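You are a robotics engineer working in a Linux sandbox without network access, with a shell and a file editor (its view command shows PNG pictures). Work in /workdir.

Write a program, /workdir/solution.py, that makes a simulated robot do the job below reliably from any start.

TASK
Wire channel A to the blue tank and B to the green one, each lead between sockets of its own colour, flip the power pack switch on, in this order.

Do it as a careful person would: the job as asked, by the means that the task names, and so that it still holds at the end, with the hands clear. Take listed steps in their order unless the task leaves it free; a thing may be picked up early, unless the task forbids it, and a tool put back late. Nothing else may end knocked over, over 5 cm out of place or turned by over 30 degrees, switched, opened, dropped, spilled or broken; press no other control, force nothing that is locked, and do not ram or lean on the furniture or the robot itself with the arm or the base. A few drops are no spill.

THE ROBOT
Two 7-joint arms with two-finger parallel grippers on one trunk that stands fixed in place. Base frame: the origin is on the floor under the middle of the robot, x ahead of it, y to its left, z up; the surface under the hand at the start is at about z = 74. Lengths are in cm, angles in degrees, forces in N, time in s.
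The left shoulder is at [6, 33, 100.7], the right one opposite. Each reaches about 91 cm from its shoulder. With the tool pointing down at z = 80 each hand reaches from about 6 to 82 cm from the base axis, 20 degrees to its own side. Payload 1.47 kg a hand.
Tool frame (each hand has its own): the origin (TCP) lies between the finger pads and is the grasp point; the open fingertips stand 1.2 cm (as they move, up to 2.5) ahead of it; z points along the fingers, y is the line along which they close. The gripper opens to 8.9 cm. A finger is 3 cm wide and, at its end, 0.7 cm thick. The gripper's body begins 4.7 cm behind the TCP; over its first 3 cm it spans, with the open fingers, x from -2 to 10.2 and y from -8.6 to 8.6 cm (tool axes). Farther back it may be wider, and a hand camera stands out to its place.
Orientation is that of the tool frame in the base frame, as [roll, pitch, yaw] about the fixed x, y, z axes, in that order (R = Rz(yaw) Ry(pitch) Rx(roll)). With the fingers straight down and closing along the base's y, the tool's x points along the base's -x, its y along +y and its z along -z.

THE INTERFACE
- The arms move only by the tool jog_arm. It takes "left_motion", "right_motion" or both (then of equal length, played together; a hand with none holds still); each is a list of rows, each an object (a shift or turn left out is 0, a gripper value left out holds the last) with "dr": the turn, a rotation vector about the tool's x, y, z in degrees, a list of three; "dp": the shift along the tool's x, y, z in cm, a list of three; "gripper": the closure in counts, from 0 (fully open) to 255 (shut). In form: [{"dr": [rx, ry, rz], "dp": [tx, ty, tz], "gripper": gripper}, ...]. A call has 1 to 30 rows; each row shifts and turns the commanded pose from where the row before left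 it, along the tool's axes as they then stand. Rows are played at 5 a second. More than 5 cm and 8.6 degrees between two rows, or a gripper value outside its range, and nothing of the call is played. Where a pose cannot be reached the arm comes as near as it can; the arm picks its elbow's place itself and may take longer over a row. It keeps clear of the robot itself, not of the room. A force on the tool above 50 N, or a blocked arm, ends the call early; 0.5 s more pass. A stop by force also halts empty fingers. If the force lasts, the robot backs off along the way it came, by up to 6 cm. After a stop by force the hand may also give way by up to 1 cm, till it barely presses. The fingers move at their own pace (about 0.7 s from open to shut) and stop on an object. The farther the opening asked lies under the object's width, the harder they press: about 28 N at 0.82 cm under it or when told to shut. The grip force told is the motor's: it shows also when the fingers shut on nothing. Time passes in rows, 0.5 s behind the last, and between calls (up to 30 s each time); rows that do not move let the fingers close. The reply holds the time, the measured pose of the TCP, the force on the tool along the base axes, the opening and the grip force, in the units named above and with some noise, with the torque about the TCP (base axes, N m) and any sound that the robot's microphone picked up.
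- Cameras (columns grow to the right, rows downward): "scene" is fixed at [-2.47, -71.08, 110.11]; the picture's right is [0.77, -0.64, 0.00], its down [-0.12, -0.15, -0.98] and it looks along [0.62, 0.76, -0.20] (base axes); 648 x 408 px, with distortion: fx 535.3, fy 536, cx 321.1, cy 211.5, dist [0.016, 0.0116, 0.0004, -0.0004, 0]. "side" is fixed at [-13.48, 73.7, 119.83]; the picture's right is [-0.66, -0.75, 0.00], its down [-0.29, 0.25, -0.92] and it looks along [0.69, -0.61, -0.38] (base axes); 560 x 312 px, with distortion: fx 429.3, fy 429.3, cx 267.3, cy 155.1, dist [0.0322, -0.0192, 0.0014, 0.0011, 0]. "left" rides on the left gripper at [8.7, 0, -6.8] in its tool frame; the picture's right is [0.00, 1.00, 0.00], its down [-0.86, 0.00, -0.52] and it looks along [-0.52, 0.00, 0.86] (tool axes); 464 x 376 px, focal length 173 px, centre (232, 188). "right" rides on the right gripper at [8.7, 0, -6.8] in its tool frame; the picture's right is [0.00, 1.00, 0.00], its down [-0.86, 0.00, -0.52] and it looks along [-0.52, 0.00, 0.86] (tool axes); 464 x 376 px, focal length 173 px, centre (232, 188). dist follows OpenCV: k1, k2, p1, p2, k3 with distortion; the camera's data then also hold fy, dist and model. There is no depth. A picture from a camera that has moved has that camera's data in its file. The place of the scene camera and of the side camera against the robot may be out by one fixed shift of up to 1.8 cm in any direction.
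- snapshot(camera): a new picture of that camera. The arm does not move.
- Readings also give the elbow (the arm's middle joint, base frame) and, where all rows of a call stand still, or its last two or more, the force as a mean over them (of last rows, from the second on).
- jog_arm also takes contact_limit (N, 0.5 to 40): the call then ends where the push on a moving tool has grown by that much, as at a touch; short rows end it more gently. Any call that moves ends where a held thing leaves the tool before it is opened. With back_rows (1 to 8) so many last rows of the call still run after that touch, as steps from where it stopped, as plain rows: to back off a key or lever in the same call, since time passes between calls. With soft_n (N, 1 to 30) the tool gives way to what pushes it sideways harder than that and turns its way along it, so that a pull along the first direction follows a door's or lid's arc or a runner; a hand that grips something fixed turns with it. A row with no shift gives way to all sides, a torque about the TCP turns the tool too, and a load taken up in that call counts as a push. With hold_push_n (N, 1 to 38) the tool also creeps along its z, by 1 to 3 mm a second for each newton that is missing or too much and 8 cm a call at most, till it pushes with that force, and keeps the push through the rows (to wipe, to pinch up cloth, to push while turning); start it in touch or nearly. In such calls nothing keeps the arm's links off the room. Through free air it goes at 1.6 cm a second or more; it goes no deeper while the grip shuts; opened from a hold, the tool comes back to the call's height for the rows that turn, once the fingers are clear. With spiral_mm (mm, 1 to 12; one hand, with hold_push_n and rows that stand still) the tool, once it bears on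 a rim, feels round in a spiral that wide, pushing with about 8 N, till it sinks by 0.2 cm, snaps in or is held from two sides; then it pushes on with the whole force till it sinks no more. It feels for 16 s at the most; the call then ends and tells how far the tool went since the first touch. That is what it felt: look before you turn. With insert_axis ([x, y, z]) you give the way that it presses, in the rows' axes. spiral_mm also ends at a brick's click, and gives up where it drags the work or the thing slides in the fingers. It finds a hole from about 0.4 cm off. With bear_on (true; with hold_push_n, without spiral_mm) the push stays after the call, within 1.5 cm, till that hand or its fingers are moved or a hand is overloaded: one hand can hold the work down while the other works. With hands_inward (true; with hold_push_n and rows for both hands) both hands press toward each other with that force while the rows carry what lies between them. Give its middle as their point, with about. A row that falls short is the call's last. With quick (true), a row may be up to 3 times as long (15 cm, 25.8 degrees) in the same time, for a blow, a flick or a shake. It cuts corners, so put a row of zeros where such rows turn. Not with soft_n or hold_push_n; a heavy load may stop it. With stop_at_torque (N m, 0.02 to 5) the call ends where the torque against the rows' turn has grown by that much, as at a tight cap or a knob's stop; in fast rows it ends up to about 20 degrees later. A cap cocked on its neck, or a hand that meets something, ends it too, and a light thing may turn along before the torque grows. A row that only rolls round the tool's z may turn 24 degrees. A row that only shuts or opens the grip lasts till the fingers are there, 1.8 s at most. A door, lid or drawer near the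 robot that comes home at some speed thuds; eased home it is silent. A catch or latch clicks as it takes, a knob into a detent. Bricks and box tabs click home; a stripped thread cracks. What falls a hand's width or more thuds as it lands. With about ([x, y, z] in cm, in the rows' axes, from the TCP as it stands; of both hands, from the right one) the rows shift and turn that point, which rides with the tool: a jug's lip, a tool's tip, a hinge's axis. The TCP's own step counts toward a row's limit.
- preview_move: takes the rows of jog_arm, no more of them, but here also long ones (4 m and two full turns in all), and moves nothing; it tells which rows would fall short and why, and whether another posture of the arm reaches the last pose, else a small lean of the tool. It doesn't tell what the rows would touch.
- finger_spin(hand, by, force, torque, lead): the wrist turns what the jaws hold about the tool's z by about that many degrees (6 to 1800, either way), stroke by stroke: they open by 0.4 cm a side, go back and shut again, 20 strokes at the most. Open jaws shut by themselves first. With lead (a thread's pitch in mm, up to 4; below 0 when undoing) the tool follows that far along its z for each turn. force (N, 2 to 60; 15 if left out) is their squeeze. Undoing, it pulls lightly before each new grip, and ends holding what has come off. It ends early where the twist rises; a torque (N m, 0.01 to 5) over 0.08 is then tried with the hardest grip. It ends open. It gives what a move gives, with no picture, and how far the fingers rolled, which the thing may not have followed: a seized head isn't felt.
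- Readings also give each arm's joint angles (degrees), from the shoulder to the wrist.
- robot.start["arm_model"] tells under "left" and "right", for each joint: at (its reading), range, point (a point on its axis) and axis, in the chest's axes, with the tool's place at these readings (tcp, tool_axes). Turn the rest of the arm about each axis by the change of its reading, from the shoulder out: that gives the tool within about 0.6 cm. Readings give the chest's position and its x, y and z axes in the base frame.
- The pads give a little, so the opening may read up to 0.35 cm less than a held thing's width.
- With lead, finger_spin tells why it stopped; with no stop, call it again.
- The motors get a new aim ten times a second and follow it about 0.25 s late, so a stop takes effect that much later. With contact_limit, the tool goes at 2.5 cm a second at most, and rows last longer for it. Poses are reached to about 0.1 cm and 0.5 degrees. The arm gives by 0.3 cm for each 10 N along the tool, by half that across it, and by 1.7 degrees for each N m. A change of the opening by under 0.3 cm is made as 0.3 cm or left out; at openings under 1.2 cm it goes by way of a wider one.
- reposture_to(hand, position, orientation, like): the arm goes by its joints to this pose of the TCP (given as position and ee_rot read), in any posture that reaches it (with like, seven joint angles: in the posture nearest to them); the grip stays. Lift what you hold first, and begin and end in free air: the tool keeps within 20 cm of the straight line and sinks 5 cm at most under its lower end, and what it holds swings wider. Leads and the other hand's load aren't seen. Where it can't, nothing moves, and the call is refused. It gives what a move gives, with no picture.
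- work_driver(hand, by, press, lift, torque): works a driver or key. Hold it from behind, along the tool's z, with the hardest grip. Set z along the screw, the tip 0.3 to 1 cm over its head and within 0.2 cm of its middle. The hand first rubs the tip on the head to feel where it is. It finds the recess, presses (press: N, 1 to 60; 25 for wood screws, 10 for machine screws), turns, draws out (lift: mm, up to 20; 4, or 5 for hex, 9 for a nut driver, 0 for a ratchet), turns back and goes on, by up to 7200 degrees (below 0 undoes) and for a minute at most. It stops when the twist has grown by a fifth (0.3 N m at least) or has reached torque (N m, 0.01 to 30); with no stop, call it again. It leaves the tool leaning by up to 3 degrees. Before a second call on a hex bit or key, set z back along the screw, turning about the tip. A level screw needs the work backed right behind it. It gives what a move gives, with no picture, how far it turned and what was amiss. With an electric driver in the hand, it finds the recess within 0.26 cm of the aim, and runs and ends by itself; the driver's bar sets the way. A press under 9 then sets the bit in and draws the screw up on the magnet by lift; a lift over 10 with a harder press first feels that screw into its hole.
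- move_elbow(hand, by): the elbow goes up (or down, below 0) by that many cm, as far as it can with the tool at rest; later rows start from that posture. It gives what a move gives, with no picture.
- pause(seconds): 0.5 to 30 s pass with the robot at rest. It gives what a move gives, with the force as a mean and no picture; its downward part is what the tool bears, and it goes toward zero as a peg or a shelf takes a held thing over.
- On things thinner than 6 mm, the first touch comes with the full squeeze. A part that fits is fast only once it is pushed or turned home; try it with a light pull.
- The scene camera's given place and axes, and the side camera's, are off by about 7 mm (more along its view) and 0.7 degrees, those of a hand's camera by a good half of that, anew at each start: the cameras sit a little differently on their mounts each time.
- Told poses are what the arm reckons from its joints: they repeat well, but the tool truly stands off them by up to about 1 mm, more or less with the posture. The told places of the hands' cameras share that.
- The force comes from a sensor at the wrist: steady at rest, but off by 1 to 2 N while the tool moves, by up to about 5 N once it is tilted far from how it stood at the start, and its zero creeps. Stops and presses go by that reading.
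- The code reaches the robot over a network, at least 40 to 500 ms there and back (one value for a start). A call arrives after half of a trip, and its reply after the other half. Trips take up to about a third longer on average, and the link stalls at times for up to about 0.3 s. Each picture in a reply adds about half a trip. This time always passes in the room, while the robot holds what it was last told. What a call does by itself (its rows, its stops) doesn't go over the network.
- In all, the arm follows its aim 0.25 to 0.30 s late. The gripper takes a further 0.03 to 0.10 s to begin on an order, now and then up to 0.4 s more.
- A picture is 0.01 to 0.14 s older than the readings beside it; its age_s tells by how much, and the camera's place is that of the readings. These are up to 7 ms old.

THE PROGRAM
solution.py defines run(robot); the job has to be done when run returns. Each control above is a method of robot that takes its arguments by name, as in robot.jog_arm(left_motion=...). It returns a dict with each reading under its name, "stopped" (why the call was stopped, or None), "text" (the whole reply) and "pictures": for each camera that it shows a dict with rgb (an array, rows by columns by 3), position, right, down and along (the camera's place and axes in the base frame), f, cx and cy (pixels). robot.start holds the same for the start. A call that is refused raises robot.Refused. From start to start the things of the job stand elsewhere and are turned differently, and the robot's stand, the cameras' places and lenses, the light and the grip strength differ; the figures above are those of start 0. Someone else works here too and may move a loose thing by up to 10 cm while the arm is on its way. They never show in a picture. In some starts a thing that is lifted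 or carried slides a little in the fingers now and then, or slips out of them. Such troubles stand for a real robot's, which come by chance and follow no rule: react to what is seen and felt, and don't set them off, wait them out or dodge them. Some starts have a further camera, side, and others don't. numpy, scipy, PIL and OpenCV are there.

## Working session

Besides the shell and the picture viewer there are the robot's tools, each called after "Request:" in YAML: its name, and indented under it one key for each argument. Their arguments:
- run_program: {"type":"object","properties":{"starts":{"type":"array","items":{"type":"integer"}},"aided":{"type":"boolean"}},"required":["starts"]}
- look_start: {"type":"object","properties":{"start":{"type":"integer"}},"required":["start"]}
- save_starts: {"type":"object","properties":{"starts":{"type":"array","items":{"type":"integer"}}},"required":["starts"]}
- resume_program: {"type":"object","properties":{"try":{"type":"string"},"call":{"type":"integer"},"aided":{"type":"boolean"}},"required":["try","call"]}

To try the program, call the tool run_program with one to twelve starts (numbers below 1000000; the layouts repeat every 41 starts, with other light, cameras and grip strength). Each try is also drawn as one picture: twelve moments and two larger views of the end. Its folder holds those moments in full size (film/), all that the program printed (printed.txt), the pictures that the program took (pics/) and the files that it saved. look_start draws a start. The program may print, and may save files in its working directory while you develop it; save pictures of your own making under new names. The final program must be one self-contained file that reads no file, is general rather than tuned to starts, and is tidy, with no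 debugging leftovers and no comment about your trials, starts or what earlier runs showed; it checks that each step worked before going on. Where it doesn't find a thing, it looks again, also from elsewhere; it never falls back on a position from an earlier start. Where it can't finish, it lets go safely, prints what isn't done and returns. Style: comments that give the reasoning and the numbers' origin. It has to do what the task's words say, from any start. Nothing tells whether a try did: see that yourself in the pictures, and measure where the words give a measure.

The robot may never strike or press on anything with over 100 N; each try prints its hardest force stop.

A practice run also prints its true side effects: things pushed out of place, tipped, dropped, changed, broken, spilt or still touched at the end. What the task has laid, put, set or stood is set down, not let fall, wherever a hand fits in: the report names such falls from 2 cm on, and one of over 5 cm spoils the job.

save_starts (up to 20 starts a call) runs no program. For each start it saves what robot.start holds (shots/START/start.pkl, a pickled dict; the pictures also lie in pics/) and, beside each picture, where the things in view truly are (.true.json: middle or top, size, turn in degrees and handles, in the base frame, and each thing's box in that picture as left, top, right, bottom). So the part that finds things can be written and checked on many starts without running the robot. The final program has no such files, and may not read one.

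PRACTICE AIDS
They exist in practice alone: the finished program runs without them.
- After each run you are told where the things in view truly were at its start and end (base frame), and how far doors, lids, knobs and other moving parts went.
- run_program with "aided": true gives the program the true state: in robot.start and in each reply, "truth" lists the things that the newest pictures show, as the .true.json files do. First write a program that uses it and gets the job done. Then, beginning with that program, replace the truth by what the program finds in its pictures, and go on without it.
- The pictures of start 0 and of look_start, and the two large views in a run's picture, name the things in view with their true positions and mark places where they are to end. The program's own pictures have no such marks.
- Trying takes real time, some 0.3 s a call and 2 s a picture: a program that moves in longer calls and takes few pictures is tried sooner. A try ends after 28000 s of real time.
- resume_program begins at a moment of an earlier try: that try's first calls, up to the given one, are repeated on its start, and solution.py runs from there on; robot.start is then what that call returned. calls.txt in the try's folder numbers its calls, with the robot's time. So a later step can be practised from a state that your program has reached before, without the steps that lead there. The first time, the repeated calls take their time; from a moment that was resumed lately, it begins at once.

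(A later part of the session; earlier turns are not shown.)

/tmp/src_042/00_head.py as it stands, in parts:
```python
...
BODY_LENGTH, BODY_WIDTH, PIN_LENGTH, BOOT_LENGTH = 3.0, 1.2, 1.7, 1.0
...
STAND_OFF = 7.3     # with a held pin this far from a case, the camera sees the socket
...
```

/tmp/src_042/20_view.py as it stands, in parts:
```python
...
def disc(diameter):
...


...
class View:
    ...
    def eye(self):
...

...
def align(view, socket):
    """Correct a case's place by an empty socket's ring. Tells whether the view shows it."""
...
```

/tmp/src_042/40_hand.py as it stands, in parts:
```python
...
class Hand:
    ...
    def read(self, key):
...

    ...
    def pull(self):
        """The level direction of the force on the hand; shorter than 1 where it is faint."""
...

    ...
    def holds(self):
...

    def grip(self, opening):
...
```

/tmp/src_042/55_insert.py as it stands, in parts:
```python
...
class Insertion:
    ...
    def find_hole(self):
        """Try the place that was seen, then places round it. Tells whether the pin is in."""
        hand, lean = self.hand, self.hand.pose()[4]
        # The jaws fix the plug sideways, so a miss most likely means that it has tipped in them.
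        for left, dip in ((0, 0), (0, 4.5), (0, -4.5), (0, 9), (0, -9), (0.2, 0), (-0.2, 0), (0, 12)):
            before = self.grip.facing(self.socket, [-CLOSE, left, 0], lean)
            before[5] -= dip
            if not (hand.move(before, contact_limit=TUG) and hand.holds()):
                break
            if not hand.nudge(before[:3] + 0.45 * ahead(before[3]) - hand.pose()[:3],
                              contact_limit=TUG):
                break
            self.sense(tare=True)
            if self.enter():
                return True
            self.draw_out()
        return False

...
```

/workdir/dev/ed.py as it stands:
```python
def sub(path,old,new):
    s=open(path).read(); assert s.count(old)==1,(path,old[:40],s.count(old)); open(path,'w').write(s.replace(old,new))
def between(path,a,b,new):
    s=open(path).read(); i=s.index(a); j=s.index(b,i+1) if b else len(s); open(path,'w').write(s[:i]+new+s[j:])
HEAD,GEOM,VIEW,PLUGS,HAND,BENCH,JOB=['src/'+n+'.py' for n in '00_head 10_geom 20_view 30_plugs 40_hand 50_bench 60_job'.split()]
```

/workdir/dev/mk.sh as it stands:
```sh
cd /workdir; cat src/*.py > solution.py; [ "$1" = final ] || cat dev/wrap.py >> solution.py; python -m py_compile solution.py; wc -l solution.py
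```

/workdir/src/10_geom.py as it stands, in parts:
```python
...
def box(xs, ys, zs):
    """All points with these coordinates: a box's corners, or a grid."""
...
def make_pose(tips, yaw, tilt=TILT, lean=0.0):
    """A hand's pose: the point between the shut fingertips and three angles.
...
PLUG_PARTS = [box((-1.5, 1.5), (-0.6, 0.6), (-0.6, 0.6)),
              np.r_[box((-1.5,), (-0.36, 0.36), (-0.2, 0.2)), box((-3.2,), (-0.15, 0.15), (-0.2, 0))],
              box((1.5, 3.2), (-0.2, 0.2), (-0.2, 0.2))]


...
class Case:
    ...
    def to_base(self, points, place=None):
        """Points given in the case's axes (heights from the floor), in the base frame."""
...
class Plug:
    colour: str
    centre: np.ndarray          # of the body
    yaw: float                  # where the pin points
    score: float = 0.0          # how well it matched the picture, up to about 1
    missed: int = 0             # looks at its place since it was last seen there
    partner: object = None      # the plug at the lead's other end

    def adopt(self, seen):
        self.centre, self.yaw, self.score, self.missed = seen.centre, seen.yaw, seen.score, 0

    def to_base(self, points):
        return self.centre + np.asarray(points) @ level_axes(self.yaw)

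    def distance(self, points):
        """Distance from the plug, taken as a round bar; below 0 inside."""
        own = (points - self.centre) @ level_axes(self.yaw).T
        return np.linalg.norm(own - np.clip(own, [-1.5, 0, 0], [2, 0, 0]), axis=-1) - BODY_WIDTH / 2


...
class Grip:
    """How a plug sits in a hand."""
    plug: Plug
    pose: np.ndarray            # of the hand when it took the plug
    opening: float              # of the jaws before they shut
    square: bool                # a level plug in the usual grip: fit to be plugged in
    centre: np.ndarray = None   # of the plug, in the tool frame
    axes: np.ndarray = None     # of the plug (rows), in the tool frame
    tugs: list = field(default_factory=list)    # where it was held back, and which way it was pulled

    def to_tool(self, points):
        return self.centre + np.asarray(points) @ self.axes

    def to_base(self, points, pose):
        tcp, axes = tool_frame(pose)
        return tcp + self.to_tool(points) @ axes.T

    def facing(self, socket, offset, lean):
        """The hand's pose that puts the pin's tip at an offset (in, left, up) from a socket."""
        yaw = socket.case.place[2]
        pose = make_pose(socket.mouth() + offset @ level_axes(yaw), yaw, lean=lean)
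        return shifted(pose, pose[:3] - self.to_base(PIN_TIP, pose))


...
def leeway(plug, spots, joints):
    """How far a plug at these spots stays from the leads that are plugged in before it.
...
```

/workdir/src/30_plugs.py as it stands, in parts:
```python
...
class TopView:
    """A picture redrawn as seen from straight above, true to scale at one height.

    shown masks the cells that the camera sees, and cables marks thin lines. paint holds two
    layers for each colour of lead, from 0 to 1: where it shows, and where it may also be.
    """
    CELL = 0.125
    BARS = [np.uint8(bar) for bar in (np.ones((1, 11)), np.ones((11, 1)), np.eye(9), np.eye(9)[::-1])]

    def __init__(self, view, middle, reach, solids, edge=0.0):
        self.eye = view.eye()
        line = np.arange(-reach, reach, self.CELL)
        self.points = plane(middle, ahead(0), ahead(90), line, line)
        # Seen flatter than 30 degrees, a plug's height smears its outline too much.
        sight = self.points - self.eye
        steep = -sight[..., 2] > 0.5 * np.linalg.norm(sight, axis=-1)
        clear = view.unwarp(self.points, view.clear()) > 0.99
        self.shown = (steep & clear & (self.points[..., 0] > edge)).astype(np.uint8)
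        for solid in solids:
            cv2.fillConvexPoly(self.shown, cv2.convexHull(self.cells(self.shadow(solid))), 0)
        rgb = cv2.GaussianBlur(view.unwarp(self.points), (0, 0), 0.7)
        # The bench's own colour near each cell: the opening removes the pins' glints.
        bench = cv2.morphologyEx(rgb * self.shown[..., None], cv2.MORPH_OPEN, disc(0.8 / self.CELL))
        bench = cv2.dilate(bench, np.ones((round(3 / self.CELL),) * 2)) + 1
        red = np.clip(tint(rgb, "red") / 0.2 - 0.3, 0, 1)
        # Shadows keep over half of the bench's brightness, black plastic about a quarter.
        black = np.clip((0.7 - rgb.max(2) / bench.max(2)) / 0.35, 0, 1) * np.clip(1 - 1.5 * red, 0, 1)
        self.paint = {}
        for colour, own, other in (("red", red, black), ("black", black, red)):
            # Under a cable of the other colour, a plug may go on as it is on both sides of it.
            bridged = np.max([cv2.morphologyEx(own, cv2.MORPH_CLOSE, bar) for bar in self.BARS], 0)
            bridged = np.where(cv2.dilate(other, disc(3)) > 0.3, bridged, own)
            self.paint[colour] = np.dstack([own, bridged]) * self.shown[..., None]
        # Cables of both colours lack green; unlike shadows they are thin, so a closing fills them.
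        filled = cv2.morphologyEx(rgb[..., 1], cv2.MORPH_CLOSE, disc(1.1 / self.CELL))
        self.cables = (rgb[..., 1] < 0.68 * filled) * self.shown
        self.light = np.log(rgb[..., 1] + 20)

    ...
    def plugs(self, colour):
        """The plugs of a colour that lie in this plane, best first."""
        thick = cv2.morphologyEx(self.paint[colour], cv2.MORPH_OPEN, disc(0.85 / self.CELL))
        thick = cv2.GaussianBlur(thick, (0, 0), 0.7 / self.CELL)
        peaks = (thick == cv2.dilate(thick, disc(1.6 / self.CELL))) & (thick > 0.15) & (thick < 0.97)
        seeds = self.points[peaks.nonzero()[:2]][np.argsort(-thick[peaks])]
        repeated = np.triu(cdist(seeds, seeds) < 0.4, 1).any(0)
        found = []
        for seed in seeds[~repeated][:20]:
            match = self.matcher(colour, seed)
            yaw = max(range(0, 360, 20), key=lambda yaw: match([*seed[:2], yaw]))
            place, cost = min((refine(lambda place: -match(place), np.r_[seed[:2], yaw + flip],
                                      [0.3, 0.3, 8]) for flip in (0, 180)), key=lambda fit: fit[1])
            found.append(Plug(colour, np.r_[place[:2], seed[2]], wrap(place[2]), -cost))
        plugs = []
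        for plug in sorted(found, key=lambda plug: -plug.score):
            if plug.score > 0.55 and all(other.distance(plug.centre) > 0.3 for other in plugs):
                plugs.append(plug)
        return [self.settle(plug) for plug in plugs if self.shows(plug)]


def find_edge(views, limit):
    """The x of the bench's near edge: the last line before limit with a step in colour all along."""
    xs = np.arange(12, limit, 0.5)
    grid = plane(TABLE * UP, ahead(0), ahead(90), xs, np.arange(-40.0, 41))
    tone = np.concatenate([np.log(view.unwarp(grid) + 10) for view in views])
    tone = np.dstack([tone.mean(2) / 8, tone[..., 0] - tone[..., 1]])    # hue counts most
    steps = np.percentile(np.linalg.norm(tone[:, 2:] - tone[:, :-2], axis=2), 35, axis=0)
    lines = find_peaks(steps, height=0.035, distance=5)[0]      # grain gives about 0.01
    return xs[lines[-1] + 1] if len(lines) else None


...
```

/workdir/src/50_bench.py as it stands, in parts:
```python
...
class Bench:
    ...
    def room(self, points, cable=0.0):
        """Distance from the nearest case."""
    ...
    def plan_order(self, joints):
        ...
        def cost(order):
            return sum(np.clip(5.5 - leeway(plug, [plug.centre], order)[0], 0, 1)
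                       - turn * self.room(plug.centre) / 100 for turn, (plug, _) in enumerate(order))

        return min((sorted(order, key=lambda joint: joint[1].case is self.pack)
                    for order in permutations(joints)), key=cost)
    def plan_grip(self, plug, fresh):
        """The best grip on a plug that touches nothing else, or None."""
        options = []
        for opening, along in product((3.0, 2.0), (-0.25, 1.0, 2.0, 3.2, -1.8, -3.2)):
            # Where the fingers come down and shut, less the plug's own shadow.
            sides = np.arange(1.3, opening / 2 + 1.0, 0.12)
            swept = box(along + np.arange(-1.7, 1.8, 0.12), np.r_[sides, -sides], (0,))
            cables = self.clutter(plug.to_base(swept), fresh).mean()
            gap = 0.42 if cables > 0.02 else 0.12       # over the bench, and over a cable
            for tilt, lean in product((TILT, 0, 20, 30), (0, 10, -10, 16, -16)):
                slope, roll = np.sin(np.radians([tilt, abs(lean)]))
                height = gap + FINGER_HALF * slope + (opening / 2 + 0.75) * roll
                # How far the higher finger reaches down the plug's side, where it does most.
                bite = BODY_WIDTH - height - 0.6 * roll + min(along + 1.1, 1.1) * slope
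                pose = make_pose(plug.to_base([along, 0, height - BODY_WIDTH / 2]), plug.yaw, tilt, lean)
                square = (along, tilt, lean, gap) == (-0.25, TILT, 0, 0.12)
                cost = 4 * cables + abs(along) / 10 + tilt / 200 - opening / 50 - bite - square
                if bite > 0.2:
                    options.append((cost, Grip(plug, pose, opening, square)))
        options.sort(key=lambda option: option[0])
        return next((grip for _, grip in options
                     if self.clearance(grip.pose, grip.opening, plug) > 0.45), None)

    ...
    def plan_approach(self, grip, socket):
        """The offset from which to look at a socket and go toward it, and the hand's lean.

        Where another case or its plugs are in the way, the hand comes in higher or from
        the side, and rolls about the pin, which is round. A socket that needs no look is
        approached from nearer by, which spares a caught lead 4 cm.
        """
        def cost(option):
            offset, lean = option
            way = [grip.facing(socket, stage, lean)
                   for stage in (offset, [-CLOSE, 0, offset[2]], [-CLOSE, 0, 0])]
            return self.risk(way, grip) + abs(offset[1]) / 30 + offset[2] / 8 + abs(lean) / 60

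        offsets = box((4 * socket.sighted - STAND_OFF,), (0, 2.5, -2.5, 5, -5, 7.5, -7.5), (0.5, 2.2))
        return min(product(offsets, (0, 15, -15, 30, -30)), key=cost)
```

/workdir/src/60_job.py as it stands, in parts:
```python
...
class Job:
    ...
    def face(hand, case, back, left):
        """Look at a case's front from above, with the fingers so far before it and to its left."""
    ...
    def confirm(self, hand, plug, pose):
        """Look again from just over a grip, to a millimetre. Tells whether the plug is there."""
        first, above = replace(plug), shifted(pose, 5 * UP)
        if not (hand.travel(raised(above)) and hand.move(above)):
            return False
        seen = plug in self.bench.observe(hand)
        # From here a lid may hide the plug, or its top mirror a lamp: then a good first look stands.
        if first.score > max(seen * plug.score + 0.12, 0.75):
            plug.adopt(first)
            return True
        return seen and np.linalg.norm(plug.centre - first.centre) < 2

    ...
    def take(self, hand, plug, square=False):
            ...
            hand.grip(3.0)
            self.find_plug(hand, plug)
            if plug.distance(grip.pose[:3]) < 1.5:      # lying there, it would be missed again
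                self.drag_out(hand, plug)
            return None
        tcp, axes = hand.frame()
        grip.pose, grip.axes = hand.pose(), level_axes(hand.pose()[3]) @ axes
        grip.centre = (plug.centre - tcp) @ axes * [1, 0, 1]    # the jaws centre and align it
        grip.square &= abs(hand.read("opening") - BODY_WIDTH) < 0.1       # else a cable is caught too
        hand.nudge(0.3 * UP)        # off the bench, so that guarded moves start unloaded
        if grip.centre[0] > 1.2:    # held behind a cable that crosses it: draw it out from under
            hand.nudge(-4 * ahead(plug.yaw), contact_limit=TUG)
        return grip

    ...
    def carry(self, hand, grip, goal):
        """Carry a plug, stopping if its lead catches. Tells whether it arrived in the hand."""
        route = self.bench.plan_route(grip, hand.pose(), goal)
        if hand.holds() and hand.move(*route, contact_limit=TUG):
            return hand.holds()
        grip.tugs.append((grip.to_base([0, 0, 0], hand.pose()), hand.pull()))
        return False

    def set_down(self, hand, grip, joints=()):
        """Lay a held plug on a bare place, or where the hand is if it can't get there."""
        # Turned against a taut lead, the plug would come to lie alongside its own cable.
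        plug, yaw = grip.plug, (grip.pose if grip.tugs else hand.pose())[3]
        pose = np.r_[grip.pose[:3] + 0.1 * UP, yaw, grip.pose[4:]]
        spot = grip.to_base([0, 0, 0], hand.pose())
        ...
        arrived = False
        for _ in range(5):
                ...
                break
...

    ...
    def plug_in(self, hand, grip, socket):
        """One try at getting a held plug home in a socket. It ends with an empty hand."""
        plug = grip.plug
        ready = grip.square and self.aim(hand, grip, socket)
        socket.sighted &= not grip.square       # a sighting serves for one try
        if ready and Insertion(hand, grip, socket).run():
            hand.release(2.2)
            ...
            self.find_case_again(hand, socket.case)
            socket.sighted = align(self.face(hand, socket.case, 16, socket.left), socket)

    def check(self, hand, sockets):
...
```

View /workdir/view/a.png

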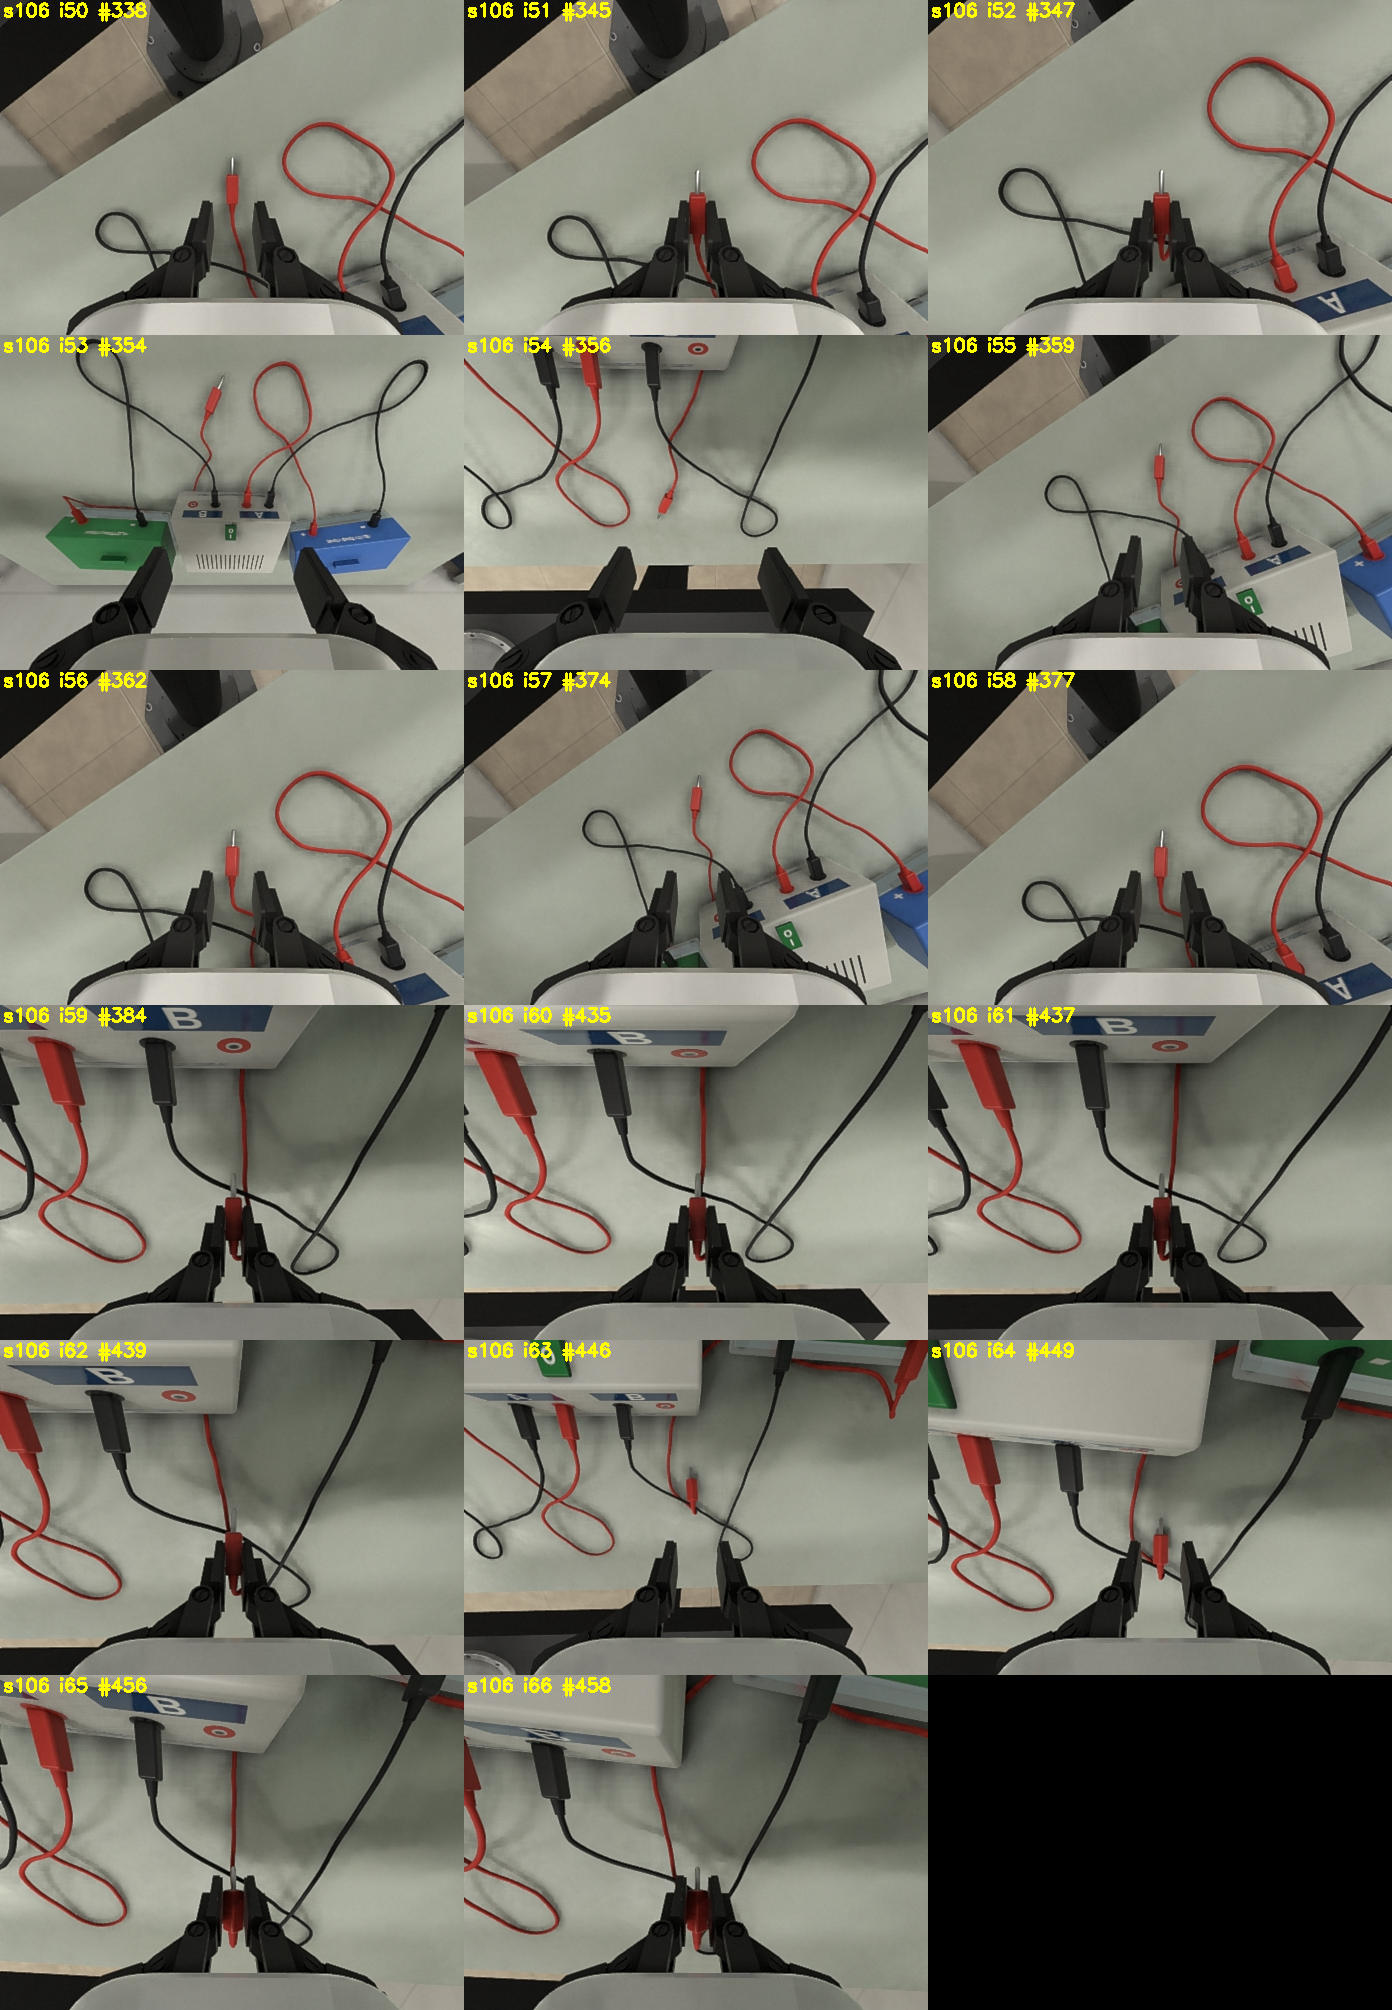

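```bash
cd /workdir && python - <<'E'
exec(open('dev/ed.py').read()); INS='src/55_insert.py'
sub(GEOM,'''    partner: object = None      # the plug at the lead's other end
''','''    partner: object = None      # the plug at the lead's other end
    caught: bool = False        # its lead has held it back
''')
sub(JOB,'''        grip.tugs.append((grip.to_base([0, 0, 0], hand.pose()), hand.pull()))
''','''        grip.tugs.append((grip.to_base([0, 0, 0], hand.pose()), hand.pull()))
        grip.plug.caught |= hand.holds()
''')
sub(JOB,'''        # Turned against a taut lead, the plug would come to lie alongside its own cable.
        plug, yaw = grip.plug, (grip.pose if grip.tugs else hand.pose())[3]
''','''        plug = grip.plug
        # Left turned against a caught lead, the plug would come to lie on its own cable.
        yaw = (grip.pose if plug.caught else hand.pose())[3]
''')
sub(JOB,'''        socket.sighted &= not grip.square       # a sighting serves for one try
''','')
sub(JOB,'''            socket.sighted = align(self.face(hand, socket.case, 16, socket.left), socket)
''','''        if grip.square:     # where a look with the plug in hand may fail, the empty hand looks
            socket.sighted = ((ready is None or plug.caught)
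                              and align(self.face(hand, socket.case, 16, socket.left), socket))
''')
# long lines
sub(GEOM,'''              np.r_[box((-1.5,), (-0.36, 0.36), (-0.2, 0.2)), box((-3.2,), (-0.15, 0.15), (-0.2, 0))],
''','''              np.r_[box((-1.5,), (-0.36, 0.36), (-0.2, 0.2)),
                    box((-3.2,), (-0.15, 0.15), (-0.2, 0))],
''')
sub(GEOM,"# where it was held back, and which way it was pulled","# where it was held back, and the way of the pull")
sub(PLUGS,"    BARS = [np.uint8(bar) for bar in (np.ones((1, 11)), np.ones((11, 1)), np.eye(9), np.eye(9)[::-1])]\n",
"    BARS = list(map(np.uint8, (np.ones((1, 11)), np.ones((11, 1)), np.eye(9), np.eye(9)[::-1])))\n")
sub(PLUGS,"        black = np.clip((0.7 - rgb.max(2) / bench.max(2)) / 0.35, 0, 1) * np.clip(1 - 1.5 * red, 0, 1)\n",
"        dark = np.clip((0.7 - rgb.max(2) / bench.max(2)) / 0.35, 0, 1)\n        black = dark * np.clip(1 - 1.5 * red, 0, 1)\n")
sub(PLUGS,"        peaks = (thick == cv2.dilate(thick, disc(1.6 / self.CELL))) & (thick > 0.15) & (thick < 0.97)\n",
"        peaks = thick == cv2.dilate(thick, disc(1.6 / self.CELL))\n        peaks &= (thick > 0.15) & (thick < 0.97)    # neither a speck nor a broad patch\n")
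sub(PLUGS,'''"""The x of the bench's near edge: the last line before limit with a step in colour all along."""''','''"""The x of the bench's near edge: the last line before limit with a colour step all along."""''')
sub(BENCH,'''            return sum(np.clip(5.5 - leeway(plug, [plug.centre], order)[0], 0, 1)
                       - turn * self.room(plug.centre) / 100 for turn, (plug, _) in enumerate(order))
''','''            return sum(np.clip(5.5 - leeway(plug, [plug.centre], order)[0], 0, 1)
                       - turn * self.room(plug.centre) / 100
                       for turn, (plug, _) in enumerate(order))
''')
sub(BENCH,'''                pose = make_pose(plug.to_base([along, 0, height - BODY_WIDTH / 2]), plug.yaw, tilt, lean)
''','''                tips = plug.to_base([along, 0, height - BODY_WIDTH / 2])
                pose = make_pose(tips, plug.yaw, tilt, lean)
''')
sub(BENCH,'''        offsets = box((4 * socket.sighted - STAND_OFF,), (0, 2.5, -2.5, 5, -5, 7.5, -7.5), (0.5, 2.2))
''','''        back = STAND_OFF - 4 * socket.sighted
        offsets = box((-back,), (0, 2.5, -2.5, 5, -5, 7.5, -7.5), (0.5, 2.2))
''')
sub(INS,'''        for left, dip in ((0, 0), (0, 4.5), (0, -4.5), (0, 9), (0, -9), (0.2, 0), (-0.2, 0), (0, 12)):
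''','''        for left, dip in ((0, 0), (0, 4.5), (0, -4.5), (0, 9), (0, -9),
                          (0.2, 0), (-0.2, 0), (0, 12)):
''')
sub(JOB,"        # From here a lid may hide the plug, or its top mirror a lamp: then a good first look stands.\n","        # From here a lid may hide the plug, or its top mirror a lamp: a good first look stands.\n")
sub(JOB,'''< 0.1       # else a cable is caught too''','''< 0.1     # else a cable is in there too''')
E
sh dev/mk.sh; awk 'length>100 {print FILENAME": "FNR": "$0}' src/*.py; grep -B3 -A3 -E "stopped.*(over|above|50)" runs/043_start106/dbg.txt | cut -c1-220 | head -40; grep -hE "stopped" runs/043_start106/dbg.txt | grep -vE "carry|drag_out/nudge" | cut -c1-220; grep -hE "stopped" runs/043_start106/dbg.txt | grep -E "drag_out/nudge" | cut -c1-220
```

```text
1612 solution.py
src/60_job.py: 123:         grip.square &= abs(hand.read("opening") - BODY_WIDTH) < 0.1     # else a cable is in there too
#488 t974/1551 jog r drag_out/nudge/nudge [43.12, -17.35, 77.73] [179.7, -0.1, 60.0] F [0.0, 0.7, 0.9] op 0.0 [ 132  -26 -112  140  -42   37   -6] stopped in row 9 (right hand): the force on the tool changed by as much a
  .488 [ 43.13 -17.35  75.23  60.    -0.3    0.1 ] F [0.  0.7 0.9] 
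  .489 [ 43.14 -17.36  75.1   60.    -0.2   -0.  ] F [-1.4  0.7  4.1] 
#491 t989/1625 jog r drag_out/nudge/nudge [39.61, -14.68, 77.65] [179.3, 0.0, 59.9] F [1.1, 0.4, 1.4] op 0.0 [ 132  -23 -108  145  -42   35   -1] stopped in row 29 (right hand): the force on the tool passed its limit at 
  .491 [ 39.64 -14.7   75.15  59.9   -0.7   -0.  ] F [1.1 0.4 1.4] 
  .492 [ 39.63 -14.69  76.15  60.    -0.6    0.1 ] F [ 0.4  0.8 -0.9] 
== drag_out  -> None
--
#538 t1110/1838 jog r drag_out/nudge/nudge [42.9, -18.15, 77.71] [-179.9, -0.2, 59.6] F [0.1, 0.3, 0.7] op 0.0 [ 129  -25 -111  142  -42   36   -8] stopped in row 9 (right hand): the force on the tool changed by as much 
  .538 [ 42.9  -18.14  75.21  59.6    0.1    0.2 ] F [0.1 0.3 0.7] 
  .539 [ 42.84 -18.13  75.13  59.6    0.1    0.2 ] F [-0.9 -0.4  4. ] 
#541 t1119/1889 jog r drag_out/nudge/nudge [40.31, -17.97, 77.72] [179.9, -0.5, 59.5] F [0.5, 0.5, 1.0] op 0.0 [ 124  -22 -105  147  -40   34   -7] stopped in row 6 (right hand): the force on the tool passed its limit at
  .541 [ 40.32 -17.95  75.22  59.5   -0.1    0.5 ] F [0.5 0.5 1. ] 
  .542 [ 40.35 -18.04  76.1   59.5   -0.1    0.5 ] F [ 0.1  0.6 -1.2] 
== drag_out  -> None
#488 t974/1551 jog r drag_out/nudge/nudge [43.12, -17.35, 77.73] [179.7, -0.1, 60.0] F [0.0, 0.7, 0.9] op 0.0 [ 132  -26 -112  140  -42   37   -6] stopped in row 9 (right hand): the force on the tool changed by as much a
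#491 t989/1625 jog r drag_out/nudge/nudge [39.61, -14.68, 77.65] [179.3, 0.0, 59.9] F [1.1, 0.4, 1.4] op 0.0 [ 132  -23 -108  145  -42   35   -1] stopped in row 29 (right hand): the force on the tool passed its limit at 
#538 t1110/1838 jog r drag_out/nudge/nudge [42.9, -18.15, 77.71] [-179.9, -0.2, 59.6] F [0.1, 0.3, 0.7] op 0.0 [ 129  -25 -111  142  -42   36   -8] stopped in row 9 (right hand): the force on the tool changed by as much 
#541 t1119/1889 jog r drag_out/nudge/nudge [40.31, -17.97, 77.72] [179.9, -0.5, 59.5] F [0.5, 0.5, 1.0] op 0.0 [ 124  -22 -105  147  -40   34   -7] stopped in row 6 (right hand): the force on the tool passed its limit at
#588 t1234/2108 jog r drag_out/nudge/nudge [42.19, -17.16, 77.68] [179.7, -0.1, 39.8] F [-0.5, 0.2, 0.9] op 0.0 [ 132  -23 -112  142  -40   35   13] stopped in row 9 (right hand): the force on the tool changed by as much
#591 t1244/2169 jog r drag_out/nudge/nudge [39.61, -17.23, 77.62] [179.5, -0.5, 39.7] F [0.3, 0.3, 2.5] op 0.0 [ 126  -20 -105  148  -38   32   14] stopped in row 7 (right hand): the force on the tool changed by as much 
```

```bash
cd /workdir && python - <<'E'
exec(open('dev/ed.py').read())
sub(JOB,'''< 0.1     # else a cable is in there too''','''< 0.1     # wider: a cable is held too''')
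E
sh dev/mk.sh; awk 'length>100 {print FILENAME": "FNR": "$0}' src/*.py
```

```text
1612 solution.py
```

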